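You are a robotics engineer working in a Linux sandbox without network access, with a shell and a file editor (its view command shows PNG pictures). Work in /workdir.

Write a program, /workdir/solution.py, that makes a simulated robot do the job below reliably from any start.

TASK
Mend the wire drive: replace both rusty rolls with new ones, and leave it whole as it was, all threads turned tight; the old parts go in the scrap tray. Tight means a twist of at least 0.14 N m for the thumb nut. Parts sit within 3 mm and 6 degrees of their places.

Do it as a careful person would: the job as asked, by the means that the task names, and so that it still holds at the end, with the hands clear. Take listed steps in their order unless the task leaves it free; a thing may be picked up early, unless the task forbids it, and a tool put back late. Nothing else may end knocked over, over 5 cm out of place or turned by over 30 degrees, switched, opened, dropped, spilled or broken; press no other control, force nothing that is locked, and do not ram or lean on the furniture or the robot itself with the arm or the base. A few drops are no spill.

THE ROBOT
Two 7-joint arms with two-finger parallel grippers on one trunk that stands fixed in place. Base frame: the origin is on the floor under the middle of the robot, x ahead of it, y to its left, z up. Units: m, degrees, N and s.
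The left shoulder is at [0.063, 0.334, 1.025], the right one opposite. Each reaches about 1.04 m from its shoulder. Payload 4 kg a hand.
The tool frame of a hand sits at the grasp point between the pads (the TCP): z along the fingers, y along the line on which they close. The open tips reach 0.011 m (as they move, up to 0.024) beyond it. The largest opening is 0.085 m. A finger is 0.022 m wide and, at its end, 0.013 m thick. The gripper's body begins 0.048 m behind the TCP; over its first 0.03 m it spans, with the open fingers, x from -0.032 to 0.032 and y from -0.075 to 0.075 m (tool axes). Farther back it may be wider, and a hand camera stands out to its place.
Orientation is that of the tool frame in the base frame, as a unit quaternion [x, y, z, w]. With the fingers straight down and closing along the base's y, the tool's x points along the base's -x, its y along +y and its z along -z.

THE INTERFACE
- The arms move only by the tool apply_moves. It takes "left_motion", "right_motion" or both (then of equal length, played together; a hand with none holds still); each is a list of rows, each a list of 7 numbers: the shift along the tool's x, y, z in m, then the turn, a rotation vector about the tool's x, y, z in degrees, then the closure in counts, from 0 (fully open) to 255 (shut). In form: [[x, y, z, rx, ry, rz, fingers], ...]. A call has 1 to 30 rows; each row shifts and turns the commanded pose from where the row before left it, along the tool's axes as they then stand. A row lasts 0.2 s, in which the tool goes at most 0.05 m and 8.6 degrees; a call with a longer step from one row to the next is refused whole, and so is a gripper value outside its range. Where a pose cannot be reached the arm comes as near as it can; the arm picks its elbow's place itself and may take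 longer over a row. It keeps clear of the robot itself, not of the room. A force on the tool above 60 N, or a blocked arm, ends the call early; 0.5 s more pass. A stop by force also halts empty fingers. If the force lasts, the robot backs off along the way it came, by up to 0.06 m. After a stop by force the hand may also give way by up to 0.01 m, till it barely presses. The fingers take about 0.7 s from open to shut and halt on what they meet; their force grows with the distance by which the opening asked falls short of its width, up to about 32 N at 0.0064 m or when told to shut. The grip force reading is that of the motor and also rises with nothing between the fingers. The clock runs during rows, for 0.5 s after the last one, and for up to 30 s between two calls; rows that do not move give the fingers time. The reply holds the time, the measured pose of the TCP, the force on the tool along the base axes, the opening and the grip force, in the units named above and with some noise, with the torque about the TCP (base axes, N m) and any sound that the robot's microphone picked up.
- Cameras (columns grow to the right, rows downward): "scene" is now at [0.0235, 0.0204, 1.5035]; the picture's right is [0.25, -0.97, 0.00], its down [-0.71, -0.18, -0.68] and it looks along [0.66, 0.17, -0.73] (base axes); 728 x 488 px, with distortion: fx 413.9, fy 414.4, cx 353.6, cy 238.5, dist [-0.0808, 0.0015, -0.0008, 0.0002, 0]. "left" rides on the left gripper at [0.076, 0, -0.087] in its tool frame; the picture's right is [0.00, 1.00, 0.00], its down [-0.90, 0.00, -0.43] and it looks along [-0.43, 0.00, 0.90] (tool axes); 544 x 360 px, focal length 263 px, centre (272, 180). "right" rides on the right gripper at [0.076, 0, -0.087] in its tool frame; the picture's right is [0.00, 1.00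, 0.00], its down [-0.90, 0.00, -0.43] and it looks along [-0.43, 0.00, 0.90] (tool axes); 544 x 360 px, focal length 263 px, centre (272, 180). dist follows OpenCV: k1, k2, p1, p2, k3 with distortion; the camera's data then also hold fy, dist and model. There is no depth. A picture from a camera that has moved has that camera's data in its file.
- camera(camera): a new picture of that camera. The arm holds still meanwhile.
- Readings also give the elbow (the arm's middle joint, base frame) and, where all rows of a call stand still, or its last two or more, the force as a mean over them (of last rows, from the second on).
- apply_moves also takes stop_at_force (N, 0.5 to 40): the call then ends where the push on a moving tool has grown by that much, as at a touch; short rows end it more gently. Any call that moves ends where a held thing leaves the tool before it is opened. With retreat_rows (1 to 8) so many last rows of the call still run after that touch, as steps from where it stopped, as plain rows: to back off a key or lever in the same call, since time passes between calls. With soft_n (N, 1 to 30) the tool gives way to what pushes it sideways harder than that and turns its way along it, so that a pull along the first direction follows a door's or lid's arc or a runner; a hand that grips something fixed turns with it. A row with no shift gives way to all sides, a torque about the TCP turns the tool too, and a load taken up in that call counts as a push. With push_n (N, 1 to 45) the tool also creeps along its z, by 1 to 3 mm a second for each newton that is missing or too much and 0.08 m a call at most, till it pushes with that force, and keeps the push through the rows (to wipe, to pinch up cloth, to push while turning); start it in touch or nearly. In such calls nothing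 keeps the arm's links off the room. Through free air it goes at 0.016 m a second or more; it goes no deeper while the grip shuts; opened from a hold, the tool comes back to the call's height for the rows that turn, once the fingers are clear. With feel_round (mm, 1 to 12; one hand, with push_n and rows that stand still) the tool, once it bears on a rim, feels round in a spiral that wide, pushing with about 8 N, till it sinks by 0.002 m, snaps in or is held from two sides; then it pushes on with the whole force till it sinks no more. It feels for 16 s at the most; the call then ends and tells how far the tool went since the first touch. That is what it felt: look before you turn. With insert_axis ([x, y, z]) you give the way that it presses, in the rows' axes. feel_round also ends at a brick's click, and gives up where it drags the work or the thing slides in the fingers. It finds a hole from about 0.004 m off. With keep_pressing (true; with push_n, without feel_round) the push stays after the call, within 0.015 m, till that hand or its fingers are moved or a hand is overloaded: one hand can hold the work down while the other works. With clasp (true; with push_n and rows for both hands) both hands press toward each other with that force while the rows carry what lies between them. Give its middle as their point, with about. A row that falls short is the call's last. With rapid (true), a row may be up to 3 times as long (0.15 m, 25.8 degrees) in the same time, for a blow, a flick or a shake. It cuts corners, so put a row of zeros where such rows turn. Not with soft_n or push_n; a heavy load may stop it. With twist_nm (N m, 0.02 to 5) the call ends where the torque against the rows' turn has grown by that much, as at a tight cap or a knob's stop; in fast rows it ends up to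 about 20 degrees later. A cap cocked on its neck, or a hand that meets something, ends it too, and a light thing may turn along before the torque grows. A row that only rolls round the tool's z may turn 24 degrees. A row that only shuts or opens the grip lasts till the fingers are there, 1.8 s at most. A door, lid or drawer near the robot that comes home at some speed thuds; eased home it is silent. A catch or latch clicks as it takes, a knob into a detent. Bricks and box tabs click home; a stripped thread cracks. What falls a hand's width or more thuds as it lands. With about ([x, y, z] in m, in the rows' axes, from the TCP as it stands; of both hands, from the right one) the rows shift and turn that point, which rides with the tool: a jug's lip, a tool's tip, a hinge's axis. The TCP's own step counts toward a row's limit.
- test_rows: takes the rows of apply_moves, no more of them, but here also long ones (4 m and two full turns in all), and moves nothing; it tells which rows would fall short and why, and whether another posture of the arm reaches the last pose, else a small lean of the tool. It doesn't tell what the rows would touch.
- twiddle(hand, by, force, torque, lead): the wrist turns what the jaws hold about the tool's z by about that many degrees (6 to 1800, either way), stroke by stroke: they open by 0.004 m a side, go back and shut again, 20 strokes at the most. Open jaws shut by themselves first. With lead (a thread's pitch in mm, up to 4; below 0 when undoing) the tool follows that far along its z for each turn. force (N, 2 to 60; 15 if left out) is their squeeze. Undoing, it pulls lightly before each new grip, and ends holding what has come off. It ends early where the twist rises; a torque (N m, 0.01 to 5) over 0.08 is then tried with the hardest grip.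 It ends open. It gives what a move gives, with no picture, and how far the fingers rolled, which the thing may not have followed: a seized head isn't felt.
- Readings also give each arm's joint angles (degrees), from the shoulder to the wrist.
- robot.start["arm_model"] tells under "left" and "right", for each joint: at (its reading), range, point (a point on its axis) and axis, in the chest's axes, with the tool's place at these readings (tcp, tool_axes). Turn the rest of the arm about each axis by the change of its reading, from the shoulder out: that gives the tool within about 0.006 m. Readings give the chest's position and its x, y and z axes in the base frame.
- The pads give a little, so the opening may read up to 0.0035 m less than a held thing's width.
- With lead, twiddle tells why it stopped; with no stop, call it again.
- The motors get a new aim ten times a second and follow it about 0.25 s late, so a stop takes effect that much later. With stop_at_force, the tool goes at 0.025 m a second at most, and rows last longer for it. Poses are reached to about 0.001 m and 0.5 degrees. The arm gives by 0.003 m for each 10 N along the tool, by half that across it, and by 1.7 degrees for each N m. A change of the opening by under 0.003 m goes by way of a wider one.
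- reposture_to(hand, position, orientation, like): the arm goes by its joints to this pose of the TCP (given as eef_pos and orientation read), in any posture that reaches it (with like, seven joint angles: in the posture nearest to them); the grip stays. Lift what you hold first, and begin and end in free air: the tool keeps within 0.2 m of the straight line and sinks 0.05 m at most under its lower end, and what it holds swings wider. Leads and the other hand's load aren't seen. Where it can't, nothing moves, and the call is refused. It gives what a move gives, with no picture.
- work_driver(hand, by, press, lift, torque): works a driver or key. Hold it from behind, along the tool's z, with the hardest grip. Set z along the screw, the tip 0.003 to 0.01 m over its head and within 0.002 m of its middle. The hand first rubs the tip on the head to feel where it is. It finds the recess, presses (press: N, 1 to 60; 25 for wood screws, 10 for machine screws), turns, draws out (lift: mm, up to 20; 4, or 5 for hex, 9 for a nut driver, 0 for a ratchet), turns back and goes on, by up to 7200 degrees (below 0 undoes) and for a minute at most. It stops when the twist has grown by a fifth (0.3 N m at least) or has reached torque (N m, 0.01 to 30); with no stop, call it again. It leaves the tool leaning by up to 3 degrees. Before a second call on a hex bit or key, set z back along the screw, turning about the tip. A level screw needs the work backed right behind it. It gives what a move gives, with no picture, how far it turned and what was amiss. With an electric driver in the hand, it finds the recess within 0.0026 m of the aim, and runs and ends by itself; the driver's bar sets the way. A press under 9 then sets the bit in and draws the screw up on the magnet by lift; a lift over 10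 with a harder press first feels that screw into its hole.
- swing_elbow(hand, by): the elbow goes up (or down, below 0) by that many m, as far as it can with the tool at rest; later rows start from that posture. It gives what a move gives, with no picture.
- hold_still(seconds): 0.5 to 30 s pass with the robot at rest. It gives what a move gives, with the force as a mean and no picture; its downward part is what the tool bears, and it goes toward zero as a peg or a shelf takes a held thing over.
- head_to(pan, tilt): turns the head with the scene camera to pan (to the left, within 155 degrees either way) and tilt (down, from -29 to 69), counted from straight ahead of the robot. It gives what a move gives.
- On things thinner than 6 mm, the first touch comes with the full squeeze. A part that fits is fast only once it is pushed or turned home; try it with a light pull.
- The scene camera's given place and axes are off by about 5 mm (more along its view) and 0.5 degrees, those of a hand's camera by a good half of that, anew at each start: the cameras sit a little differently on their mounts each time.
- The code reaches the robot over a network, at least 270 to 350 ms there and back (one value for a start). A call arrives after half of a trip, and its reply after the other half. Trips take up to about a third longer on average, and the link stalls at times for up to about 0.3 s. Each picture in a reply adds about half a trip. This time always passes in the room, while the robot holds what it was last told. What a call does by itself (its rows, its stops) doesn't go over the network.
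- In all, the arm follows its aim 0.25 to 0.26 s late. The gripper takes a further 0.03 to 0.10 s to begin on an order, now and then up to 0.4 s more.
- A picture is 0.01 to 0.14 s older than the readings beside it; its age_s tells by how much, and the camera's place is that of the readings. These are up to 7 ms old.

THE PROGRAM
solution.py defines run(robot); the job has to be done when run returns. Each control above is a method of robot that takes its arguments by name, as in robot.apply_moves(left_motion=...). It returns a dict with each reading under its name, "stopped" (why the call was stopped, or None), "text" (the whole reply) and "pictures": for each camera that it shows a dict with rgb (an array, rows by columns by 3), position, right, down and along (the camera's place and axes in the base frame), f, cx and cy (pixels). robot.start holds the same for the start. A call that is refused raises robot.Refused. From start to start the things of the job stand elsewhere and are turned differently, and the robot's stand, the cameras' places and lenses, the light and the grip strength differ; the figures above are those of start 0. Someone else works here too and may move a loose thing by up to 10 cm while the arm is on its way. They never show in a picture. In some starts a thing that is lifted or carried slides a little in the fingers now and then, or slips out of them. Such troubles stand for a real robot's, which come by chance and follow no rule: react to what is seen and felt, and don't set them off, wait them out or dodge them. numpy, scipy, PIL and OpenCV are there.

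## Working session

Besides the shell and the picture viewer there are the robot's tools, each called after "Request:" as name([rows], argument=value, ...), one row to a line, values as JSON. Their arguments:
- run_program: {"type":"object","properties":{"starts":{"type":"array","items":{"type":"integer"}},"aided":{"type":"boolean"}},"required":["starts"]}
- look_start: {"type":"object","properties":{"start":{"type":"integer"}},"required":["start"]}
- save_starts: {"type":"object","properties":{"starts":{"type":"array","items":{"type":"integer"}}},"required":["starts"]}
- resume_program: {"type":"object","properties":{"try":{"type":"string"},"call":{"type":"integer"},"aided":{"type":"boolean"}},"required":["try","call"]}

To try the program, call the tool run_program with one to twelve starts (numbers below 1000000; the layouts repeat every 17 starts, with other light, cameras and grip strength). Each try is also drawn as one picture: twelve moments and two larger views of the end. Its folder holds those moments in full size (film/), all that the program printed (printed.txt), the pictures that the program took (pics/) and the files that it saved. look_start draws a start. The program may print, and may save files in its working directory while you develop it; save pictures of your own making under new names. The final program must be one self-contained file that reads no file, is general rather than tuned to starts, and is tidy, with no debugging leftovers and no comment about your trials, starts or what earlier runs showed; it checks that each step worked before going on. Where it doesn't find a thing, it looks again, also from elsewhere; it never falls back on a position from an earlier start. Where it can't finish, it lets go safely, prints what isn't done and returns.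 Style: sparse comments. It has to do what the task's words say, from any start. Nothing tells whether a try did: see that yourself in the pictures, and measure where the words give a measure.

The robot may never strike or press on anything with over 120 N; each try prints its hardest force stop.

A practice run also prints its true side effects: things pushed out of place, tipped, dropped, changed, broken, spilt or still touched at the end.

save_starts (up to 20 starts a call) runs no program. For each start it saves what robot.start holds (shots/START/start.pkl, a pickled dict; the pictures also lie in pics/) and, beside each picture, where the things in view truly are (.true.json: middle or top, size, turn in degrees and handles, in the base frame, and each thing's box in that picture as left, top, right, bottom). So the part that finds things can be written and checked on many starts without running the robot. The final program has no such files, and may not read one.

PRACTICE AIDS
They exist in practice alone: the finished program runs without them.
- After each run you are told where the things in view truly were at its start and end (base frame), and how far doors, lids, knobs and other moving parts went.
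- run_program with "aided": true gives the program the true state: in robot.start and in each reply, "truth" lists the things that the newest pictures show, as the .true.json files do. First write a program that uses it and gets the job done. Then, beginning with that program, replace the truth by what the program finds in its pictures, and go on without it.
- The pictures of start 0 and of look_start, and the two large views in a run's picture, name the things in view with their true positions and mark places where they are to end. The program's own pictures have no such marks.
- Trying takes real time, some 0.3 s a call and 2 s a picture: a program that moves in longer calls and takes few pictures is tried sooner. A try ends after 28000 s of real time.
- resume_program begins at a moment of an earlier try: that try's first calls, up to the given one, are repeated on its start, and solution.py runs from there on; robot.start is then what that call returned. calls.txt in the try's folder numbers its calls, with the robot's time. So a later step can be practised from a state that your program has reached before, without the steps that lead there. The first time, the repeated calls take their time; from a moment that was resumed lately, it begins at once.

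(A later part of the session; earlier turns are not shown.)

Request:
run_program(starts=[212,215,216,217,218,219,220,221], aided=true)

```text
start 212: the program ran to its end; ended at 1549 s after 732 calls; force stops 0; side effects: none; picture: runs/017_start212/film.png
truly, at the start (base frame, m): new roll middle [0.673, -0.133, 0.758], turned -174.0 degrees; new roll middle [0.603, 0.06, 0.746], turned 39.0 degrees; keeper bar middle [0.704, 0.12, 0.819], turned -90.0 degrees; thumb nut middle [0.704, 0.156, 0.833], turned -90.0 degrees; thumb nut middle [0.704, 0.084, 0.833], turned -90.0 degrees; rusty roll middle [0.704, 0.156, 0.809], turned -90.0 degrees; rusty roll middle [0.704, 0.084, 0.809], turned -90.0 degrees; scrap top [0.619, 0.268, 0.744], turned -105.0 degrees; roll board middle [0.658, -0.11, 0.75], turned -89.0 degrees; scrap tray middle [0.619, 0.268, 0.755], turned -105.0 degrees
truly, at the end (base frame, m): new roll middle [0.673, -0.133, 0.758], turned -174.0 degrees; new roll middle [0.615, 0.058, 0.746], turned 166.0 degrees; keeper bar middle [0.583, 0.403, 0.744], turned 56.0 degrees; thumb nut middle [0.533, 0.092, 0.749], turned -24.0 degrees; thumb nut middle [0.585, -0.028, 0.749], turned 31.0 degrees; rusty roll middle [0.704, 0.156, 0.809], turned -90.0 degrees; rusty roll middle [0.704, 0.084, 0.809], turned -90.0 degrees; scrap top [0.619, 0.268, 0.744], turned -105.0 degrees; scrap tray middle [0.619, 0.268, 0.755], turned -105.0 degrees; roll board middle [0.658, -0.11, 0.75], turned -89.0 degrees
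new 414 ok55; thu 508 ok142; new 694 ok22; new 758 ok24; kee 888 ok173; thu 1100 ok26; new 1144 LOST(the hand did not get where it should); kee 1402 ok34; kee 1499 ok25
end 1548 s

start 215: the program ran to its end; ended at 1774 s after 740 calls; force stops 0; side effects: wd nut0 on the floor; picture: runs/017_start215/film.png
truly, at the start (base frame, m): new roll middle [0.642, 0.029, 0.746], turned 147.0 degrees; new roll middle [0.632, -0.056, 0.746], turned 158.0 degrees; keeper bar middle [0.704, 0.07, 0.819], turned -90.0 degrees; thumb nut middle [0.704, 0.106, 0.833], turned -90.0 degrees; thumb nut middle [0.704, 0.034, 0.833], turned -90.0 degrees; rusty roll middle [0.704, 0.106, 0.809], turned -90.0 degrees; rusty roll middle [0.704, 0.034, 0.809], turned -90.0 degrees; scrap top [0.733, 0.303, 0.744], turned -89.0 degrees; scrap tray middle [0.733, 0.303, 0.755], turned -89.0 degrees; roll board middle [0.701, -0.145, 0.75], turned -90.0 degrees
truly, at the end (base frame, m): new roll middle [0.642, 0.029, 0.746], turned 147.0 degrees; new roll middle [0.583, -0.066, 0.746], turned 1.0 degrees; keeper bar middle [0.549, 0.203, 0.744], turned -60.0 degrees; thumb nut middle [0.433, 0.097, 0.009], turned 132.0 degrees; thumb nut middle [0.555, 0.023, 0.749], turned 45.0 degrees; rusty roll middle [0.704, 0.106, 0.809], turned -90.0 degrees; rusty roll middle [0.704, 0.034, 0.809], turned -90.0 degrees; scrap top [0.733, 0.303, 0.744], turned -89.0 degrees; scrap tray middle [0.733, 0.303, 0.755], turned -89.0 degrees; roll board middle [0.701, -0.145, 0.75], turned -90.0 degrees; long mitred tube middle [0.651, -0.7, 0.75], turned -180.0 degrees; short mitred tube middle [0.651, -0.76, 0.75], turned -180.0 degrees; cross tube middle [0.651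, -0.82, 0.75], turned 0.0 degrees
new 419 ok22; kee 486 ok67; kee 596 ok70; kee 709 ok23; thu 772 ok95; kee 907 ok90; thu 1035 LOST(a thumb nut is nowhere to be seen)
end 1774 s

start 216: the program ran to its end; ended at 1579 s after 713 calls; force stops 0; side effects: none; picture: runs/017_start216/film.png
truly, at the start (base frame, m): new roll middle [0.594, -0.041, 0.752], turned 44.0 degrees; new roll middle [0.572, 0.144, 0.746], turned 107.0 degrees; keeper bar middle [0.704, 0.12, 0.819], turned -90.0 degrees; thumb nut middle [0.704, 0.156, 0.833], turned -90.0 degrees; thumb nut middle [0.704, 0.084, 0.833], turned -90.0 degrees; rusty roll middle [0.704, 0.156, 0.809], turned -90.0 degrees; rusty roll middle [0.704, 0.084, 0.809], turned -90.0 degrees; scrap top [0.747, 0.351, 0.744], turned -69.0 degrees; roll board middle [0.613, -0.111, 0.75], turned -119.0 degrees; scrap tray middle [0.747, 0.351, 0.755], turned -69.0 degrees
truly, at the end (base frame, m): new roll middle [0.594, -0.041, 0.752], turned 44.0 degrees; new roll middle [0.584, 0.197, 0.746], turned 146.0 degrees; keeper bar middle [0.584, 0.406, 0.744], turned 59.0 degrees; thumb nut middle [0.625, 0.262, 0.749], turned 92.0 degrees; thumb nut middle [0.579, 0.052, 0.749], turned 48.0 degrees; rusty roll middle [0.704, 0.156, 0.809], turned -90.0 degrees; rusty roll middle [0.704, 0.084, 0.809], turned -90.0 degrees; scrap top [0.747, 0.351, 0.744], turned -69.0 degrees; roll board middle [0.613, -0.111, 0.75], turned -119.0 degrees; scrap tray middle [0.747, 0.351, 0.755], turned -69.0 degrees
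kee 418 ok26; thu 488 ok22; kee 550 ok68; thu 660 ok111; new 809 ok24; thu 844 LOST(the hand did not get where it should); kee 1063 LOST(the hand did not get where it should); thu 1333 LOST(the hand did not get where it should)
end 1578 s

start 217: the program ran to its end; ended at 1342 s after 661 calls; force stops 0; side effects: none; picture: runs/017_start217/film.png
truly, at the start (base frame, m): new roll middle [0.404, -0.402, 0.746], turned 23.0 degrees; new roll middle [0.391, -0.671, 0.756], turned 16.0 degrees; keeper bar middle [0.512, -0.484, 0.819], turned -135.0 degrees; thumb nut middle [0.537, -0.458, 0.833], turned -135.0 degrees; thumb nut middle [0.486, -0.509, 0.833], turned -135.0 degrees; rusty roll middle [0.537, -0.458, 0.809], turned -135.0 degrees; rusty roll middle [0.486, -0.509, 0.809], turned -135.0 degrees; scrap top [0.591, -0.263, 0.744], turned -137.0 degrees; roll board middle [0.387, -0.618, 0.75], turned -128.0 degrees
truly, at the end (base frame, m): new roll middle [0.367, -0.46, 0.746], turned 16.0 degrees; new roll middle [0.391, -0.671, 0.756], turned 16.0 degrees; keeper bar middle [0.425, -0.401, 0.744], turned 0.0 degrees; thumb nut middle [0.477, -0.347, 0.749], turned 17.0 degrees; thumb nut middle [0.238, -0.646, 0.749], turned -75.0 degrees; rusty roll middle [0.537, -0.458, 0.809], turned -135.0 degrees; rusty roll middle [0.487, -0.509, 0.809], turned -135.0 degrees; scrap top [0.591, -0.263, 0.744], turned -137.0 degrees; roll board middle [0.387, -0.618, 0.75], turned -128.0 degrees; scrap tray middle [0.591, -0.263, 0.755], turned -137.0 degrees
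thu 390 ok117; kee 546 ok60; kee 655 ok27; thu 738 ok24; kee 809 ok62; kee 914 ok27; thu 980 ok22; new 1042 ok22; thu 1106 ok145; kee 1300 ok23
end 1341 s

start 218: the program ran to its end; ended at 1550 s after 712 calls; force stops 0; side effects: none; picture: runs/017_start218/film.png
truly, at the start (base frame, m): new roll middle [0.598, 0.105, 0.746], turned -109.0 degrees; new roll middle [0.562, -0.055, 0.746], turned 102.0 degrees; keeper bar middle [0.704, 0.17, 0.819], turned -90.0 degrees; thumb nut middle [0.704, 0.206, 0.833], turned -90.0 degrees; thumb nut middle [0.704, 0.134, 0.833], turned -90.0 degrees; rusty roll middle [0.704, 0.206, 0.809], turned -90.0 degrees; rusty roll middle [0.704, 0.134, 0.809], turned -90.0 degrees; scrap top [0.665, 0.357, 0.744], turned -70.0 degrees; roll board middle [0.701, -0.045, 0.75], turned -90.0 degrees; scrap tray middle [0.665, 0.357, 0.755], turned -70.0 degrees
truly, at the end (base frame, m): new roll middle [0.587, 0.112, 0.746], turned -121.0 degrees; new roll middle [0.578, -0.112, 0.746], turned 75.0 degrees; keeper bar middle [0.564, 0.475, 0.744], turned -150.0 degrees; thumb nut middle [0.54, 0.218, 0.749], turned -52.0 degrees; thumb nut middle [0.534, 0.03, 0.749], turned 119.0 degrees; rusty roll middle [0.704, 0.206, 0.809], turned -90.0 degrees; rusty roll middle [0.704, 0.134, 0.809], turned -90.0 degrees; scrap top [0.665, 0.357, 0.744], turned -70.0 degrees; scrap tray middle [0.665, 0.357, 0.755], turned -70.0 degrees; roll board middle [0.701, -0.045, 0.75], turned -90.0 degrees
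thu 428 ok22; kee 495 ok75; kee 617 ok66; kee 732 ok352; kee 1127 ok66; kee 1239 ok25; new 1316 ok63; kee 1426 ok25; kee 1501 ok27
end 1549 s

start 219: the program ran to its end; ended at 1395 s after 697 calls; force stops 0; side effects: none; picture: runs/017_start219/film.png
truly, at the start (base frame, m): new roll middle [0.619, 0.134, 0.746], turned 164.0 degrees; new roll middle [0.728, -0.17, 0.746], turned -57.0 degrees; keeper bar middle [0.704, 0.12, 0.819], turned -90.0 degrees; thumb nut middle [0.704, 0.156, 0.833], turned -90.0 degrees; thumb nut middle [0.704, 0.084, 0.833], turned -90.0 degrees; rusty roll middle [0.704, 0.156, 0.809], turned -90.0 degrees; rusty roll middle [0.704, 0.084, 0.809], turned -90.0 degrees; scrap top [0.753, 0.353, 0.744], turned -115.0 degrees; roll board middle [0.701, -0.095, 0.75], turned -90.0 degrees; scrap tray middle [0.753, 0.353, 0.755], turned -115.0 degrees
truly, at the end (base frame, m): new roll middle [0.537, 0.139, 0.746], turned 179.0 degrees; new roll middle [0.728, -0.17, 0.746], turned -57.0 degrees; keeper bar middle [0.586, 0.305, 0.744], turned -135.0 degrees; thumb nut middle [0.584, 0.216, 0.749], turned -30.0 degrees; thumb nut middle [0.582, 0.011, 0.749], turned 26.0 degrees; rusty roll middle [0.704, 0.156, 0.809], turned -90.0 degrees; rusty roll middle [0.704, 0.084, 0.809], turned -90.0 degrees; scrap top [0.753, 0.353, 0.744], turned -115.0 degrees; roll board middle [0.701, -0.095, 0.75], turned -90.0 degrees; scrap tray middle [0.753, 0.353, 0.755], turned -115.0 degrees
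kee 428 ok72; new 544 ok22; thu 606 ok33; thu 682 ok24; kee 751 ok70; thu 861 ok21; kee 923 ok69; kee 1033 ok67; thu 1142 ok128; kee 1310 ok64
end 1394 s

start 220: the program ran to its end; ended at 1536 s after 691 calls; force stops 0; side effects: none; picture: runs/017_start220/film.png
truly, at the start (base frame, m): new roll middle [0.745, -0.266, 0.75], turned -39.0 degrees; new roll middle [0.567, -0.498, 0.758], turned -57.0 degrees; keeper bar middle [0.654, -0.342, 0.819], turned -135.0 degrees; thumb nut middle [0.679, -0.317, 0.833], turned -135.0 degrees; thumb nut middle [0.628, -0.367, 0.833], turned -135.0 degrees; rusty roll middle [0.679, -0.317, 0.809], turned -135.0 degrees; rusty roll middle [0.628, -0.367, 0.809], turned -135.0 degrees; scrap top [0.779, -0.123, 0.744], turned -165.0 degrees; roll board middle [0.51, -0.455, 0.75], turned -149.0 degrees
truly, at the end (base frame, m): new roll middle [0.745, -0.266, 0.75], turned -39.0 degrees; new roll middle [0.517, -0.29, 0.746], turned 111.0 degrees; keeper bar middle [0.661, -0.168, 0.744], turned -105.0 degrees; thumb nut middle [0.594, -0.231, 0.749], turned 15.0 degrees; thumb nut middle [0.587, -0.284, 0.749], turned -62.0 degrees; rusty roll middle [0.679, -0.317, 0.809], turned -135.0 degrees; rusty roll middle [0.629, -0.367, 0.809], turned -135.0 degrees; scrap top [0.779, -0.123, 0.744], turned -165.0 degrees; roll board middle [0.51, -0.455, 0.75], turned -149.0 degrees; scrap tray middle [0.779, -0.123, 0.755], turned -165.0 degrees
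new 407 ok27; new 481 ok23; kee 522 LOST(the hand did not get where it should); new 786 ok27; thu 825 LOST(the hand did not get where it should); thu 1108 ok29; new 1181 LOST(the hand did not get where it should); thu 1488 ok26
end 1535 s

start 221: the program ran to its end; ended at 2183 s after 801 calls; force stops 0; side effects: wd nut1 on the floor; picture: runs/017_start221/film.png
truly, at the start (base frame, m): new roll middle [0.636, 0.033, 0.746], turned -52.0 degrees; new roll middle [0.619, 0.189, 0.746], turned -20.0 degrees; keeper bar middle [0.704, 0.17, 0.819], turned -90.0 degrees; thumb nut middle [0.704, 0.206, 0.833], turned -90.0 degrees; thumb nut middle [0.704, 0.134, 0.833], turned -90.0 degrees; rusty roll middle [0.704, 0.206, 0.809], turned -90.0 degrees; rusty roll middle [0.704, 0.134, 0.809], turned -90.0 degrees; scrap top [0.622, 0.343, 0.744], turned -66.0 degrees; scrap tray middle [0.622, 0.343, 0.755], turned -66.0 degrees
truly, at the end (base frame, m): new roll middle [0.636, 0.033, 0.746], turned -52.0 degrees; new roll middle [0.627, 0.189, 0.746], turned -14.0 degrees; keeper bar middle [0.567, -0.05, 0.75], turned -90.0 degrees; thumb nut middle [0.584, 0.108, 0.749], turned 44.0 degrees; thumb nut middle [0.658, 0.142, 0.009], turned -153.0 degrees; rusty roll middle [0.704, 0.206, 0.809], turned -90.0 degrees; rusty roll middle [0.704, 0.134, 0.809], turned -90.0 degrees; scrap top [0.622, 0.343, 0.744], turned -66.0 degrees; scrap tray middle [0.622, 0.343, 0.755], turned -66.0 degrees; long mitred tube middle [0.651, -0.6, 0.75], turned -180.0 degrees; roll board middle [0.701, -0.045, 0.75], turned -90.0 degrees; short mitred tube middle [0.651, -0.66, 0.75], turned -180.0 degrees; cross tube middle [0.651,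 -0.72, 0.75], turned 0.0 degrees; locating pin middle [0.821, -0.585, 0.77], turned -90.0 degrees
kee 416 LOST(the fingers did not close on the keeper bar); thu 1383 ok28; thu 1452 LOST(a thumb nut is nowhere to be seen)
end 2182 s
```

```bash
cd /workdir; ls; ls runs | tail -20; wc -l parts/*.py; cat mk.py
```

```text
data.py
dev.py
ed.py
lg.py
lib0.py
mk.py
mont.py
ortho.py
parts
parts_v1
pics
rp.py
runs
shots
solution.py
start0
tmp
015_start206
015_start207
015_start208
015_start209
016_start210
016_start211
016_start212
016_start213
016_start214
016_start215
016_start216
016_start217
017_start212
017_start215
017_start216
017_start217
017_start218
017_start219
017_start220
017_start221
   92 parts/dbg.py
   44 parts/drill.py
   15 parts/inj.py
  274 parts/p1_vision.py
   59 parts/p2_things.py
  201 parts/p3_seeing.py
  178 parts/p4_arm.py
  537 parts/p5_work.py
  390 parts/p6_job.py
 1790 total
import sys
P=['p1_vision.py','p2_things.py','p3_seeing.py','p4_arm.py','p5_work.py','p6_job.py']
src='\n\n'.join(open('/workdir/parts/'+n).read() for n in P+[a+'.py' for a in sys.argv[1:]])
compile(src,'solution.py','exec'); open('/workdir/solution.py','w').write(src); print(len(src.split('\n')),'lines')
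```

```bash
cd /workdir; cat parts/p1_vision.py parts/p2*.py
```

```text
"""Mends the wire drive: nuts and keeper bar off, rusty rolls to the scrap tray, new rolls on, all closed tight."""
import math
from collections import namedtuple

import cv2
import numpy as np
from scipy.spatial.transform import Rotation

EX, EY, EZ = np.eye(3)
Pose = namedtuple('Pose', 'p R')


def rot(vector):
    return cv2.Rodrigues(np.asarray(vector, float))[0]


def turn(axis, degrees):
    return rot(np.asarray(axis, float) * math.radians(degrees))


def rotvec(R):
    return Rotation.from_matrix(R).as_rotvec()


def norm(v):
    return float(np.linalg.norm(v))


def unit(v):
    return np.asarray(v, float) / max(norm(v), 1e-12)


def angle(a, b):
    return math.degrees(math.atan2(norm(np.cross(a, b)), np.dot(a, b)))


def swing(a, b):
    """The smallest rotation that takes direction a to direction b."""
    axis = np.cross(a, b)
    return turn(unit(axis if norm(axis) > 1e-9 else np.cross(a, EX + 0.3 * EY)), angle(a, b))


def place(pose, points):
    return np.asarray(points) @ pose.R.T + pose.p


def local(pose, points):
    return (np.asarray(points) - pose.p) @ pose.R


def compose(a, b):
    return Pose(place(a, b.p), a.R @ b.R)


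def relative(a, b):
    return Pose(local(a, b.p), a.R.T @ b.R)


# Shapes are lists of convex parts, sized in mm. A part's contrast weighs RGB so that its inside stands out
# by 1 or more; a face (+1 or -1) marks a flat figure on that side of the thing.

Part = namedtuple('Part', 'points contrast face')
LIGHT = np.array([1, 1, 1]) / 3
BLUE = np.array([-0.5, -0.5, 1])
RED = np.array([1, -1, 0])


def prism(outline, z0, z1):
    return np.array([[x, y, z] for z in {z0, z1} for x, y in outline]) / 1000


def disc(radius, z0, z1, x=0, y=0, sides=32):
    a = np.arange(sides) * 2 * math.pi / sides
    return prism(np.c_[x + radius * np.cos(a), y + radius * np.sin(a)], z0, z1)


def box(x0, x1, y0, y1, z0, z1):
    return prism([(x0, y0), (x1, y0), (x1, y1), (x0, y1)], z0, z1)


def strip(a, b, width, z0, z1):
    a, b = np.array(a, float), np.array(b, float)
    side = unit([a[1] - b[1], b[0] - a[0]]) * width / 2
    return prism([a + side, b + side, b - side, a - side], z0, z1)


def finger_tip(width):
    return math.sqrt(0.0575 ** 2 - (width / 2 - 0.0055) ** 2) - 0.033


def finger_boxes(width):
    """Pad, follower and coupler of both fingers, in the tool frame."""
    y, tip = width * 500, finger_tip(width) * 1000
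    one = [(-11, 11, y, y + 13.5, tip - 38, tip), (-14, 14, y + 6, y + 20, tip - 45, tip - 24),
           (-16, 16, y + 6, y + 35, tip - 58, tip - 35), (-19, 19, y + 10, 77, -92, -30)]
    return one + [(x0, x1, -y1, -y0, z0, z1) for x0, x1, y0, y1, z0, z1 in one]


class Camera:
    """What is learnt about a camera: how it sits on its mount, and its colour balance."""

    def __init__(self, name):
        self.name = name
        self.mount = np.zeros(6)
        self.gain = np.ones(3)


class View:
    def __init__(self, picture, camera, tool=None, width=None):
        self.camera, self.tool = camera, tool
        rgb = np.asarray(picture['rgb'], np.float32)[:, :, :3]
        bench = rgb[(rgb[..., 1] > 1.08 * rgb[..., ::2].max(2)) & (rgb[..., 1] > 35) & (rgb[..., 1] < 245)]
        if len(bench) > 4000:
            tone = np.median(bench / bench[:, 1:2], 0) * np.percentile(bench[:, 1], 65)
            camera.gain = np.array([109, 140, 119]) / tone
        self.rgb = cv2.GaussianBlur(rgb * camera.gain.astype(np.float32), (0, 0), 0.6)
        self.size = np.array(rgb.shape[1::-1])
        axes = np.array([picture['right'], picture['down'], picture['along']], float).T
        self.given = Pose(np.array(picture['position'], float), Rotation.from_matrix(axes).as_matrix())
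        self.f = np.array([picture['f'], picture.get('fy', picture['f'])], float)
        self.centre = np.array([picture['cx'], picture['cy']], float)
        self.k = np.array(picture.get('dist', [0, 0])[:2], float)
        self.hidden = np.zeros(rgb.shape[:2], np.uint8)
        if tool is not None:
            for b in finger_boxes(width):
                self.cover(self.hidden, place(tool, box(*b)), 2)

    def pose(self, mount=None):
        mount = self.camera.mount if mount is None else mount
        return compose(self.given, Pose(mount[:3], rot(mount[3:])))

    def project(self, points, mount=None):
        q = local(self.pose(mount), points)
        xy = q[..., :2] / np.maximum(q[..., 2:], 0.005)
        r2 = np.minimum((xy ** 2).sum(-1, keepdims=True), 2)
        return xy * (1 + self.k[0] * r2 + self.k[1] * r2 ** 2) * self.f + self.centre

    def on_plane(self, pixels, z):
        """Where the rays through these pixels meet the level plane at height z."""
        xy = seen = (np.asarray(pixels, float) - self.centre) / self.f
        for _ in range(4):
            r2 = (xy ** 2).sum(-1, keepdims=True)
            xy = seen / (1 + self.k[0] * r2 + self.k[1] * r2 ** 2)
        eye = self.pose()
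        ray = np.concatenate([xy, np.ones_like(xy[..., :1])], -1) @ eye.R.T
        return eye.p + ray * (z - eye.p[2]) / np.minimum(ray[..., 2:], -0.05)

    def cover(self, mask, points, margin):
        hull = cv2.convexHull(np.round(np.clip(self.project(points), -4000, 4000)).astype(np.int32))
        cv2.fillConvexPoly(mask, hull, 1)
        if margin:
            cv2.polylines(mask, [hull], True, 1, 2 * margin)

    def sees(self, pixels, hidden=None):
        hidden = self.hidden if hidden is None else hidden
        inside = ((pixels > 2) & (pixels < self.size - 3)).all(-1)
        at = np.round(np.clip(pixels, 0, self.size - 1)).astype(int)
        return inside & (hidden[at[..., 1], at[..., 0]] == 0)

    def sample(self, pixels):
        pixels = pixels.astype(np.float32)
        return cv2.remap(self.rgb, pixels[..., 0], pixels[..., 1], cv2.INTER_LINEAR, borderMode=cv2.BORDER_REPLICATE)


def colour(rgb, name):
    r, g, b = np.moveaxis(rgb + 4, -1, 0)
    warm, cold = np.log(r / g), np.log(b / g)
    if name == 'green':
        return (warm < -0.13) & (warm > -0.5) & (cold < -0.06) & (g > 28)
    if name == 'blue':
        return (cold > 0.13) & (cold - warm > 0.25) & (b > 35)
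    if name == 'yellow':
        return (cold < -0.28) & (warm > -0.05) & (warm < 0.42) & (warm < -0.7 * cold) & (r > 50)
    if name == 'red':
        return (warm > 0.35) & (cold > -0.33 * warm) & (r > 35)
    if name == 'rust':
        return (warm > 0.12) & (cold < -0.33 * warm) & (cold > -1.5 * warm) & (r > 24) & (r < 190)
    if name in ('black', 'dark'):
        return (g < (92 if name == 'black' else 150)) & (abs(warm) < 0.13) & (abs(cold) < 0.13) | (g < 30)
    if name == 'white':
        return (g > 150) & (abs(warm) < 0.13) & (abs(cold) < 0.25)
    return (abs(warm) < 0.13) & (abs(cold) < 0.13) & (g > 45)


def blobs(view, name, least):
    """The pixels of each patch of this colour."""
    mask = (colour(view.rgb, name) & (view.hidden == 0)).astype(np.uint8)
    mask = cv2.morphologyEx(mask, cv2.MORPH_CLOSE, np.ones((3, 3), np.uint8))
    count, labels, stats, _ = cv2.connectedComponentsWithStats(mask)
    return [np.argwhere(labels == i)[:, ::-1].astype(float) for i in range(1, count) if stats[i, 4] >= least]


def outline(shape, pose, view):
    """Points along the visible edges of a shape: their place on it, normal in the picture, contrast and part."""
    hidden = view.hidden.copy()
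    eye = local(pose, view.pose().p)
    side = 1 if eye[2] > 0 else -1
    found, total = [], 0
    for index in sorted(range(len(shape)), key=lambda i: -(side * shape[i].points[:, 2]).max() - 1e-5 * abs(shape[i].face)):
        points, contrast, face = shape[index]
        if face and face * (eye[2] - points[0, 2]) < 0.2 * norm(eye):
            continue
        if contrast is not None:
            pixels = np.clip(view.project(place(pose, points)), -1500, 1500)
            a = cv2.convexHull(pixels.astype(np.float32), returnPoints=False)[:, 0]
            b = np.roll(a, -1)
            edge = pixels[b] - pixels[a]
            length = np.hypot(*edge.T) + 1e-9
            ends = np.cumsum(length)
            count = int(np.clip(ends[-1] / 2.5, 12, 160))
            along = (np.arange(count) + 0.5) * ends[-1] / count
            i = np.searchsorted(ends, along)
            t = (1 - (ends[i] - along) / length[i])[:, None]
            spots = points[a[i]] * (1 - t) + points[b[i]] * t
            normals = edge[i][:, ::-1] * [1, -1] / length[i, None]
            keep = view.sees(view.project(place(pose, spots)), hidden)
            found.append(np.c_[spots, normals, np.tile([*contrast, index], (count, 1))][keep])
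            total += count
        if not face:
            view.cover(hidden, place(pose, points), 1)
    rows = np.vstack(found) if found else np.zeros((0, 9))
    return rows[:, :3], rows[:, 3:5], rows[:, 5:8], rows[:, 8].astype(int), total


def find_edges(view, pixels, normals, contrast, radius):
    """Offset along each normal of the best edge, and its strength."""
    t = np.arange(-radius - 1.5, radius + 1.51, 0.5)
    profile = view.sample(pixels[:, None] + normals[:, None] * t[:, None])
    value = np.einsum('ntc,nc->nt', profile, contrast)
    step = value[:, :-4] - value[:, 4:]
    t = t[2:-2]
    best = 1 + np.argmax((step * (1 - 0.5 * (t / (radius + 1)) ** 2))[:, 1:-1], 1)
    rows = np.arange(len(best))
    for _ in range(2):
        best = np.clip(best + np.argmax([step[rows, best + k] for k in (-1, 0, 1)], 0) - 1, 1, len(t) - 2)
    a, b, c = (step[rows, best + k] for k in (-1, 0, 1))
    peak = (b >= a) & (b >= c)
    return t[best] + 0.25 * (a - c) / np.minimum(a - 2 * b + c, -1e-6) * peak, np.where(peak, np.maximum(b, 0), 0)


Fit = namedtuple('Fit', 'pose score seen')


def fit(shape, start, views, spread, radii=(6, 4, 2, 2), calibrate=False, axes=np.eye(3)):
    """Moves a shape till its edges lie on those in the views. spread: how far it may be off, along and about axes."""
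    camera = views[0].camera
    x = np.r_[np.zeros(6), camera.mount] if calibrate else np.zeros(6)
    sigma = np.r_[spread, [0.003] * 3, [0.006] * 3][:len(x)]
    posed = lambda x: Pose(start.p + axes @ x[:3], rot(axes @ x[3:6]) @ start.R)
    score = seen = 0
    for radius in radii:
        J, error, strength, total = [], [], [], 0
        for view in views:
            spots, normals, contrast, _, count = outline(shape, posed(x), view)
            total += count
            if len(spots):
                pixels = lambda x: view.project(place(posed(x), spots), x[6:] if calibrate else None)
                now = pixels(x)
                offset, step = find_edges(view, now, normals, contrast, radius)
                J.append(np.stack([((pixels(x + d) - now) * normals).sum(1) / 1e-5 for d in np.eye(len(x)) * 1e-5], 1))
                error.append(offset)
                strength.append(step)
        if sum(map(len, error)) < 12:
            return Fit(start, 0, 0)
        J, error, strength = np.vstack(J), np.concatenate(error), np.minimum(np.concatenate(strength), 1)
        d = np.zeros(len(x))
        for scale in (radius, radius / 2, radius / 4, radius / 5):
            w = 2 * strength ** 2 / (1 + ((error - J @ d) / scale) ** 2) ** 2
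            d = np.linalg.solve(J.T * w @ J + np.diag(sigma ** -2.0), J.T * w @ error - x / sigma ** 2)
        x = x + d
        if calibrate:
            camera.mount = x[6:].copy()
        score, seen = np.mean(strength * np.exp(-((error - J @ d) / 0.9) ** 2)), len(error) / total
    return Fit(posed(x), float(score), seen)
# The drive and its parts. The bench frame lies on the table between the studs: x to the rear, y to the left.

WARM = np.array([1, 0, -1])
STUDS = (0.036, -0.036)
PLATE, GEAR, STUD_TIP = 0.054, 0.063, 0.092

HOUSING = [Part(box(-40, 84, -95, 95, 48, 53.5), RED / 14, 0), Part(box(86, 135, -83, 65, 20, 53.6), None, 0)]
for s in (1, -1):
    HOUSING += [Part(disc(4.6, 77.1, 77.1, 71.2, 42.2 * s, 12), -LIGHT / 40, 1),
                Part(disc(15, 64, 76, 71.2, 42.2 * s), None, 0),
                Part(disc(7, 60, 72, 45, 81 * s), None, 0),
                Part(strip((44.7, 80.4 * s), (74.8, 45 * s), 10.8, 60, 63.4), RED / 40, 0),
                Part(box(13, 29, 60 * s, 108 * s, 58, 77), None, 0)]

# Footprints in mm with their heights.
SOLIDS = [(-40, 84, -95, 95, 54), (84, 136, -85, 67, 64), (55, 88, -59, 59, 78), (37, 76, 45, 89, 71),
          (37, 76, -89, -45, 71), (17, 27, -13, 13, 72), (17, 25, 60, 106, 73), (17, 25, -106, -60, 73),
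          (13, 29, 80, 96, 77), (13, 29, -96, -80, 77), (10, 34, 85, 115, 7), (10, 34, -115, -85, 7)]


def two_faced(body, figures):
    return [body] + [Part(points * [1, 1, s], contrast, s) for points, contrast in figures for s in (1, -1)]


# radius and half: half sizes across and along the axis; seat: height of the middle when mounted.
Kind = namedtuple('Kind', 'name colour shape radius half seat')
NUT = Kind('thumb nut', 'dark',
           [Part(disc(12.5, -2.3, 8.7), -LIGHT / 25, 0), Part(disc(3.4, 8.9, 8.9), -LIGHT / 12, 1),
            Part(disc(7.4, -9, -3), -BLUE / 15, 0), Part(disc(7.8, -9, -9), EX / 25, -1),
            Part(disc(3.2, -9, -9), -LIGHT / 20, -1)], 0.013, 0.009, 0.093)
BAR = Kind('keeper bar', 'yellow',
           two_faced(Part(box(-48, 48, -10, 10, -4, 4), -BLUE / 35, 0),
                     [(box(-48, 48, -10, 10, 4, 4), -BLUE / 35)] + [(disc(5.7, 4, 4, x), -EX / 30) for x in (-36, 36)]),
           0.01, 0.004, 0.079)
NEW = Kind('new roll', 'blue',
           two_faced(Part(disc(20, -6, 6), None, 0),
                     [(disc(17, 6, 6), BLUE / 20), (disc(10.6, 6, 6), -BLUE / 20), (disc(6, 6, 6), -LIGHT / 25)]),
           0.02, 0.006, 0.069)
RUSTY = Kind('rusty roll', 'rust',
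             two_faced(Part(disc(19.9, -6, 6), -LIGHT / 20, 0),
                       [(disc(17, 6, 6), -WARM / 7), (disc(10.6, 6, 6), WARM / 7), (disc(6, 6, 6), -LIGHT / 15)]),
             0.02, 0.006, 0.069)
TRAY = [Part(np.vstack([disc(7, 0, 30, 58 * a, 48 * b, 16) for a in (1, -1) for b in (1, -1)]), RED / 25, 0)]
BOARD = [Part(box(-80, 80, -35, 35, 12, 12), LIGHT / 25, 0)]
PEGS = [box(31 * s, 50 * s, -5, 5, 0, 0) for s in (1, -1)]


def shifted(shape, pose):
    return [Part(place(pose, points), contrast, face) for points, contrast, face in shape]


def seat(kind, y):
    """Where a part sits when mounted, in the bench frame."""
    return Pose(np.array([0, y, kind.seat]), turn(EZ, 90))


WORN_DRIVE = HOUSING + [Part(box(-10.1, 10.1, -48.5, 48.5, 79, 83), -BLUE / 40, 0)]
for y in STUDS:
    WORN_DRIVE += shifted(NUT.shape[:1], seat(NUT, y)) + [Part(disc(19.8, 63, 75, 0, y * 1000), RED / 14, 0)]
```

```bash
cd /workdir; cat parts/p3*.py parts/p4*.py
```

```text
def find_drive(view, least):
    """The bench frame as one view shows it, or None."""
    marks = {'yellow': [(0, y, 82) for y in (-16, 0, 16)],
             'dark': [(0, y, 99) for y in (-36, 36)],
             'red': [(x, y * s, 63) for x, y in ((53, 70), (58, 64)) for s in (1, -1)],
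             'grey': [(x, y * s, 54) for x, y in ((-30, 82), (-10, 82), (-31, 0), (52, 12), (74, 82)) for s in (1, -1)],
             'green': [(x, y * s, 0) for x, y in ((-85, 20), (-85, 90), (-20, 135), (60, 140)) for s in (1, -1)]}
    masks = {name: cv2.GaussianBlur(colour(view.rgb, name).astype(np.float32), (0, 0), 1.2) for name in marks}
    turns = np.array([turn(EZ, a) for a in range(0, 360, 5)])
    guesses = []
    for blob in sorted(blobs(view, 'yellow', 25), key=len)[-25:]:
        heights = np.arange(0.6, min(1.0, view.pose().p[2] - 0.15), 0.015)
        origins = np.array([view.on_plane(blob.mean(0), z + 0.081) - EZ * 0.081 for z in heights])
        score = 1
        for name, points in marks.items():
            pixels = view.project(origins[:, None, None] + np.einsum('aij,nj->ani', turns, np.array(points) / 1000))
            at = np.round(np.clip(pixels, 0, view.size - 1)).astype(int)
            score = score * (0.1 + (masks[name][at[..., 1], at[..., 0]] * view.sees(pixels)).mean(-1))
        for z in np.argsort(-score.max(1))[:2]:
            guesses.append((score[z].max(), Pose(origins[z], turns[score[z].argmax()])))
    guesses = [pose for score, pose in sorted(guesses, key=lambda g: -g[0])[:4] if score > 0.04]
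    fits = [fit(WORN_DRIVE, pose, [view], [0.03, 0.03, 0.03, 1e-4, 1e-4, 0.1], (6, 5, 4, 3, 2, 2)) for pose in guesses]
    best = max(fits, key=lambda f: f.score * f.seen, default=None)
    return best.pose if best and best.score > least else None


class Bench:
    """The bench frame, with a grid over the table for maps of what stands on it."""
    CELL = 0.002
    CORNER = np.array([-0.32, -0.52])

    def __init__(self, pose):
        self.pose = pose
        self.z = pose.p[2]
        self.xy = np.stack(np.meshgrid(np.arange(300), np.arange(500), indexing='ij'), -1) * self.CELL + self.CORNER
        self.drive = np.zeros(self.xy.shape[:2], np.float32)
        for x0, x1, y0, y1, height in SOLIDS:
            self.paint(self.drive, place(pose, box(x0, x1, y0, y1, 0, 0)), height / 1000)
        for y in STUDS:
            for radius, height in ((17, GEAR), (5, STUD_TIP)):
                self.paint(self.drive, place(pose, disc(radius, 0, 0, 0, y * 1000)), height)

    def point(self, x, y, z=0.0):
        return place(self.pose, [x, y, z])

    def points(self, z):
        return place(self.pose, np.dstack([self.xy, np.full(self.drive.shape, z)]))

    def cells(self, points):
        at = np.round((local(self.pose, points)[..., :2] - self.CORNER) / self.CELL).astype(int)
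        return np.clip(at, 0, np.array(self.drive.shape) - 1)

    def read(self, grid, points):
        at = self.cells(points)
        return grid[at[..., 0], at[..., 1]]

    def footprint(self, points):
        mask = np.zeros(self.drive.shape, np.uint8)
        cv2.fillConvexPoly(mask, cv2.convexHull(self.cells(points)[:, ::-1].astype(np.int32)), 1)
        return mask > 0

    def paint(self, grid, points, height):
        inside = self.footprint(points)
        grid[inside] = np.maximum(grid[inside], height)

    def flatten(self, view, z, hidden=None):
        """The view laid onto the grid at a height, and the cells that it shows."""
        pixels = view.project(self.points(z))
        return view.sample(pixels), view.sees(pixels, hidden)

    def ground(self, views, ignore=()):
        """Likely height of each cell, judged by its colour; nan where no view shows it."""
        heights = np.full(self.drive.shape, np.nan, np.float32)
        for view in views:
            hidden = view.hidden.copy()
            for points in [place(self.pose, box(*s[:4], 0, s[4])) for s in SOLIDS] + list(ignore):
                view.cover(hidden, points, 2)
            rgb, shown = self.flatten(view, 0, hidden)
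            guess = np.select([colour(rgb, name) for name in ('green', 'white', 'blue', 'red')], [0, 0.012, 0.014, 0.03], 0.05)
            heights = np.fmin(heights, np.where(shown, guess, np.nan).astype(np.float32))
        known = np.nan_to_num(heights, nan=0.05)
        return np.where(np.isnan(heights), np.nan, np.minimum(known, np.maximum(shrink_thin(known, 5), 0.014)))

    def candidates(self, kind, view):
        """Rough poses of all that looks like a thing of this kind."""
        found = []
        for level in (0, PLATE):
            z = level + 2 * kind.half
            rgb, shown = self.flatten(view, z)
            masks = [(colour(rgb, name) & shown).astype(np.float32) for name in [kind.colour] + ['black'] * (kind is NUT)]
            yaws = np.arange(0, 180, 10) if kind is BAR else [0]
            scores = np.array([[match(mask, shown, kind, yaw) for yaw in yaws] for mask in masks]).max(0)
            score = scores.max(0) * ((grow(self.drive, 9) >= PLATE) if level else (self.drive < PLATE))
            for _ in range(4):
                i, j = np.unravel_index(score.argmax(), score.shape)
                if score[i, j] < 0.3:
                    break
                R = self.pose.R @ turn(EZ, yaws[scores[:, i, j].argmax()])
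                found.append(Pose(self.point(*self.xy[i, j], z - kind.half), R))
                score[np.hypot(*(self.xy - self.xy[i, j]).T).T < (0.05 if kind is BAR else 1.6 * kind.radius)] = 0
        return found

    def patches(self, kind, view):
        """Rough poses at the patches of a thing's brightest colour, for when it may not lie flat."""
        found = []
        for blob in blobs(view, 'yellow' if kind is NUT else kind.colour, 12):
            for level in (0, PLATE):
                points = view.on_plane(blob, self.z + level + kind.radius)
                middle = points.mean(0)
                spread, axes = np.linalg.eigh(np.cov(points[:, :2].T))
                long = 0.012 < math.sqrt(spread[1]) < 0.04 if kind is BAR else math.sqrt(spread[1]) < 0.8 * kind.radius
                if long and (self.read(grow(self.drive, 25), middle) >= PLATE if level else self.read(self.drive, middle) < PLATE):
                    found.append(Pose(middle, turn(EZ, math.degrees(math.atan2(axes[1, 1], axes[0, 1])))))
        return found

    def find(self, shape, name, views, rear=0.3):
        """The pose of a large flat thing of this colour on the table, or None."""
        fits = []
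        for view in views:
            rgb, shown = self.flatten(view, 0.02)
            mask = (colour(rgb, name) & shown & (self.drive == 0) & (self.xy[..., 0] < rear)).astype(np.uint8)
            count, labels, stats, _ = cv2.connectedComponentsWithStats(shrink_thin(mask, 3))
            if count < 2 or stats[1:, 4].max() < 1000:
                continue
            centre, _, yaw = cv2.minAreaRect(self.xy[labels == 1 + stats[1:, 4].argmax()].astype(np.float32))
            fits += [fit(shape, Pose(self.point(*centre), self.pose.R @ turn(EZ, yaw + a)), views,
                         [0.03, 0.03, 1e-4, 1e-4, 1e-4, 0.3], (16, 12, 8, 5, 3, 2)) for a in (0, 90)]
        best = max(fits, key=lambda f: f.score, default=None)
        return best.pose if best and best.score > 0.4 and best.seen > 0.4 else None


def grow(grid, cells):
    return cv2.dilate(grid, cv2.getStructuringElement(cv2.MORPH_ELLIPSE, (cells, cells)))


def shrink_thin(grid, cells):
    return cv2.morphologyEx(grid, cv2.MORPH_OPEN, cv2.getStructuringElement(cv2.MORPH_ELLIPSE, (cells, cells)))


def match(mask, shown, kind, yaw):
    """For each cell: how much of a thing's face there has its colour, less how much of its surroundings has."""
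    span = 30 if kind is BAR else 15
    x, y = np.mgrid[-span:span + 1, -span:span + 1] * 2.0
    if kind is BAR:
        c, s = math.cos(math.radians(yaw)), math.sin(math.radians(yaw))
        out = np.maximum(abs(c * x + s * y) - 48, abs(c * y - s * x) - 10)
    else:
        out = np.hypot(x, y) - kind.radius * 1000
    face = (out < -4) & (out > -9) if kind is NEW else (out < -1) & (out > -13)
    means = []
    for region in (face, (out > 3) & (out < 9)):
        kernel = (region / region.sum()).astype(np.float32)
        means.append(cv2.filter2D(mask, -1, kernel) / np.maximum(cv2.filter2D(shown.astype(np.float32), -1, kernel), 0.6))
    return means[0] - means[1]


def tilt_of(pose):
    return angle(pose.R[:, 2], EZ)


def filled(kind, pose, views):
    """The share of a thing's face that has its colour."""
    hits, toppled = [], kind is NUT and tilt_of(pose) > 50
    for view in views:
        if kind is BAR:
            face = box(-20, 20, -6, 6, 0, 0)
        elif kind is NUT:
            face = disc(9, 2, 2, sides=12) if toppled else disc(6.2, 8.7, 8.7, sides=12)
        else:
            z = math.copysign(6, local(pose, view.pose().p)[2])
            face = disc(13.8 if kind is NEW else 18.3, z, z, sides=12)
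        pixels = view.project(place(pose, face))
        rgb = view.sample(pixels[None])[0]
        hits += list((~colour(rgb, 'green') if toppled else colour(rgb, kind.colour))[view.sees(pixels)])
    return np.mean(hits) if hits else 0


def postures(kind, guess):
    """The ways in which a thing might lie, as orientations."""
    if kind is BAR:
        flat = turn(EZ, math.degrees(math.atan2(guess.R[1, 0], guess.R[0, 0])))
        return [flat @ turn(EY, pitch) @ turn(EX, roll) for pitch in (0, 20, -20, 40, -40) for roll in (0, 45, 90, 135)]
    leans = (40, 90, 135) if kind is NUT else (25, 55, 85)
    return [np.eye(3), turn(EX, 180)] + [turn(EZ, a) @ turn(EX, lean) for lean in leans for a in range(0, 360, 45)]


def examine(kind, guess, views, thorough=False):
    """The pose of a thing near a guess. Thorough: also tried from all the ways it might lie."""
    def attempt(start, radii):
        found = fit(kind.shape, start, views, [0.01, 0.01, 0.01, 0.3, 0.3, 0.3], radii)
        trust = min(1, 0.3 + 1.4 * filled(kind, found.pose, views)) * min(1, found.seen / 0.3)
        return found._replace(score=found.score * trust)

    fits = [attempt(guess, (8, 6, 4, 3, 2, 2))]
    if thorough:
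        rough = sorted((attempt(Pose(guess.p, R), (10, 6, 3)) for R in postures(kind, guess)), key=lambda f: -f.score)
        fits += [attempt(f.pose, (6, 4, 3, 2, 2)) for f in rough[:3]]
    best = max(fits, key=lambda f: f.score)
    if kind is not NUT and best.pose.R[2, 2] < 0:
        best = best._replace(pose=Pose(best.pose.p, best.pose.R @ turn(EX, 180)))
    return best
    """A step did not work out and is to be tried anew."""


class Failure(Exception):
    """The job cannot go on."""


def raised(pose, height):
    return Pose(pose.p + EZ * height, pose.R)


def downward(yaw, lean=0):
    return turn(EZ, yaw) @ np.diag([-1.0, 1, -1]) @ turn(EY, lean)


def lattice(bounds, spacing):
    """Points over the surface of a box."""
    low, high = np.array(bounds[::2]), np.array(bounds[1::2])
    axes = [np.linspace(a, b, math.ceil((b - a) / spacing) + 1) for a, b in zip(low, high)]
    points = np.stack(np.meshgrid(*axes), -1).reshape(-1, 3)
    return points[(np.isclose(points, low) | np.isclose(points, high)).any(1)] / 1000


HAND = np.vstack([lattice(b, 13) for b in ((-32, 32, -42, 42, -97, -48), (-40, 40, -40, 40, -190, -97),
                                          (-58, -32, -19, 19, -120, -82), (38, 98, -22, 22, -115, -80),
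                                          (38, 85, -45, 45, -175, -125))])
HAND_CAMERA = np.array([0.076, 0, -0.087])
LINE_OF_SIGHT = unit([-0.25, 0, 0.97])
STILL = [0] * 6


def gripper_points(*widths):
    """Points on the pads, and on all the rest of the hand, over these openings."""
    boxes = [finger_boxes(w) for w in widths]
    pads = [lattice(b[i], 5.5) for b in boxes for i in (0, 4)]
    links = [lattice(b[i], 10) for b in boxes[:1] for i in (1, 2, 3, 5, 6, 7)]
    return np.vstack(pads), np.vstack(links + [HAND])


class Arm:
    def __init__(self, robot, side, readings):
        self.robot, self.side, self.readings = robot, side, readings
        model = robot.start['arm_model'][side]
        chest = Pose(np.array(readings['chest position']), np.array(readings['chest axes']).T)
        self.home, self.limits = np.array(model['at']), np.array(model['range'])
        self.pivots = place(chest, model['point'])
        self.axes = np.array([unit(chest.R @ a) for a in model['axis']])
        self.home_tool = compose(chest, Pose(np.array(model['tcp']), np.array(model['tool_axes']).T))
        self.shoulder = self.pivots[1]
        # The last joint is counted about the tool's z on both arms.
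        self.sense = np.sign(self.axes[6] @ self.home_tool.R[:, 2])
        self.axes[6] *= self.sense
        self.home[6] *= self.sense
        self.camera = Camera(side)
        self.calibrated = False
        self.closure = 0
        self.held = None

    def reading(self, name):
        return np.array(self.readings[f'{self.side}_{name}'], float)

    @property
    def pose(self):
        return Pose(self.reading('eef_pos'), Rotation.from_quat(self.reading('orientation')).as_matrix())

    @property
    def width(self):
        return float(self.reading('grip_width'))

    @property
    def wrist(self):
        return self.sense * self.reading('joint angles')[6]

    def distance(self, point):
        return norm((point - self.shoulder)[:2])

    def forward(self, joints):
        link, pivots, axes = Pose(np.zeros(3), np.eye(3)), [], []
        for pivot, axis, by in zip(self.pivots, self.axes, joints - self.home):
            pivots.append(place(link, pivot))
            axes.append(link.R @ axis)
            R = turn(axis, by)
            link = compose(link, Pose(pivot - R @ pivot, R))
        return compose(link, self.home_tool), np.array(pivots), np.array(axes)

    def solve(self, goal):
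        """Joint angles for a tool pose with the elbow up, and by how much they miss it."""
        dx, dy, _ = goal.p - 0.3 * goal.R[:, 2] - self.shoulder
        joints = np.array([math.degrees(math.atan2(dy, dx)) * self.axes[0, 2], 45, 0, 70, 0, 65, 0])
        for _ in range(25):
            tool, pivots, axes = self.forward(joints)
            error = np.r_[goal.p - tool.p, 0.3 * rotvec(goal.R @ tool.R.T), -0.05 * math.radians(joints[2])]
            if norm(error) < 3e-4:
                break
            J = np.vstack([np.cross(axes, tool.p - pivots).T, 0.3 * axes.T, 0.05 * np.eye(7)[2]])
            step = np.linalg.solve(J.T @ J + 1e-4 * np.eye(7), J.T @ error)
            joints = joints + np.degrees(step / max(1, abs(step[:6]).max() / 0.5))
            joints[:6] = np.clip(joints[:6], self.limits[:6, 0] + 4, self.limits[:6, 1] - 4)
            joints[6] = (joints[6] + 180) % 360 - 180
        return joints, norm(error[:6])

    def call(self, name, **arguments):
        reply = getattr(self.robot, name)(**arguments)
        self.readings.update(reply)
        if self.held and self.width < self.held.width - 0.004:
            thing, self.held = self.held, None
            thing.pose, thing.stud = compose(self.pose, thing.grip), None
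            raise Again(f'the {thing.kind.name} slipped out')
        return reply

    def send(self, steps, **options):
        """Plays steps of six numbers with the fingers as last set; tells whether they were cut short."""
        rows = [[*map(float, step), self.closure] for step in steps]
        for i in range(0, len(rows), 30):
            if self.call('apply_moves', **{self.side + '_motion': rows[i:i + 30]}, **options)['stopped']:
                return True
        return False

    def steps(self, poses):
        steps, last = [], self.pose
        for pose in poses:
            shift, spin = local(last, pose.p), np.degrees(rotvec(last.R.T @ pose.R))
            count = max(1, math.ceil(norm(shift) / 0.035), math.ceil(norm(spin) / 8.3))
            steps += [[*turn(spin, i / count).T @ shift / count, *spin / count] for i in range(count)]
            last = pose
        return steps

    def path(self, goal):
        """Poses from here to the goal, with the wrist going the way that stays within its range."""
        start = self.pose
        lean = rotvec(swing(start.R[:, 2], goal.R[:, 2]))
        rest = (rot(lean) @ start.R).T @ goal.R
        roll = math.degrees(math.atan2(rest[1, 0], rest[0, 0]))
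        here = self.wrist + (self.solve(start)[0][6] - self.wrist + 180) % 360 - 180
        roll += 360 * round((self.solve(goal)[0][6] - here - roll) / 360)
        count = math.ceil(max(1, norm(goal.p - start.p) / 0.025, math.hypot(roll, math.degrees(norm(lean))) / 8))
        return [Pose(start.p + t * (goal.p - start.p), rot(lean * t) @ start.R @ turn(EZ, roll * t))
                for t in np.arange(1, count + 1) / count]

    def move(self, goal, **options):
        return self.send(self.steps([goal]), **options)

    def shift(self, by, **options):
        return self.move(Pose(self.pose.p + by, self.pose.R), **options)

    def nudge(self, goal, gain):
        now = self.pose
        return self.steps([Pose(now.p + gain * (goal.p - now.p), now.R @ rot(gain * rotvec(now.R.T @ goal.R)))])

    def settle(self, goal, within=0.0004):
        for gain in (1, 0.8, 0.8, 0.7, 0.7):
            error = goal.p - self.pose.p
            if norm(error[:2]) < within and abs(error[2]) < 0.0015:
                break
            if self.send(self.nudge(goal, gain), stop_at_force=6):
                break

    def roll(self, degrees, sink=0.0, pace=22.5):
        count = max(1, math.ceil(abs(degrees) / pace))
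        return [[0, 0, sink / count, 0, 0, degrees / count]] * count

    def set_fingers(self, width):
        self.closure = int(np.clip(round(255 * (1 - width / 0.0852)), 0, 255))

    def fingers(self, width):
        if width:
            self.held = None
        self.set_fingers(width)
        self.send([STILL])

    def twist(self, samples):
        """The torque that the hand keeps up about the tool's z, at rest."""
        values = []
        for _ in range(samples):
            self.send([STILL] * 2)
            values.append(-self.reading('ft_torque') @ self.pose.R[:, 2])
        return np.mean(values)
```

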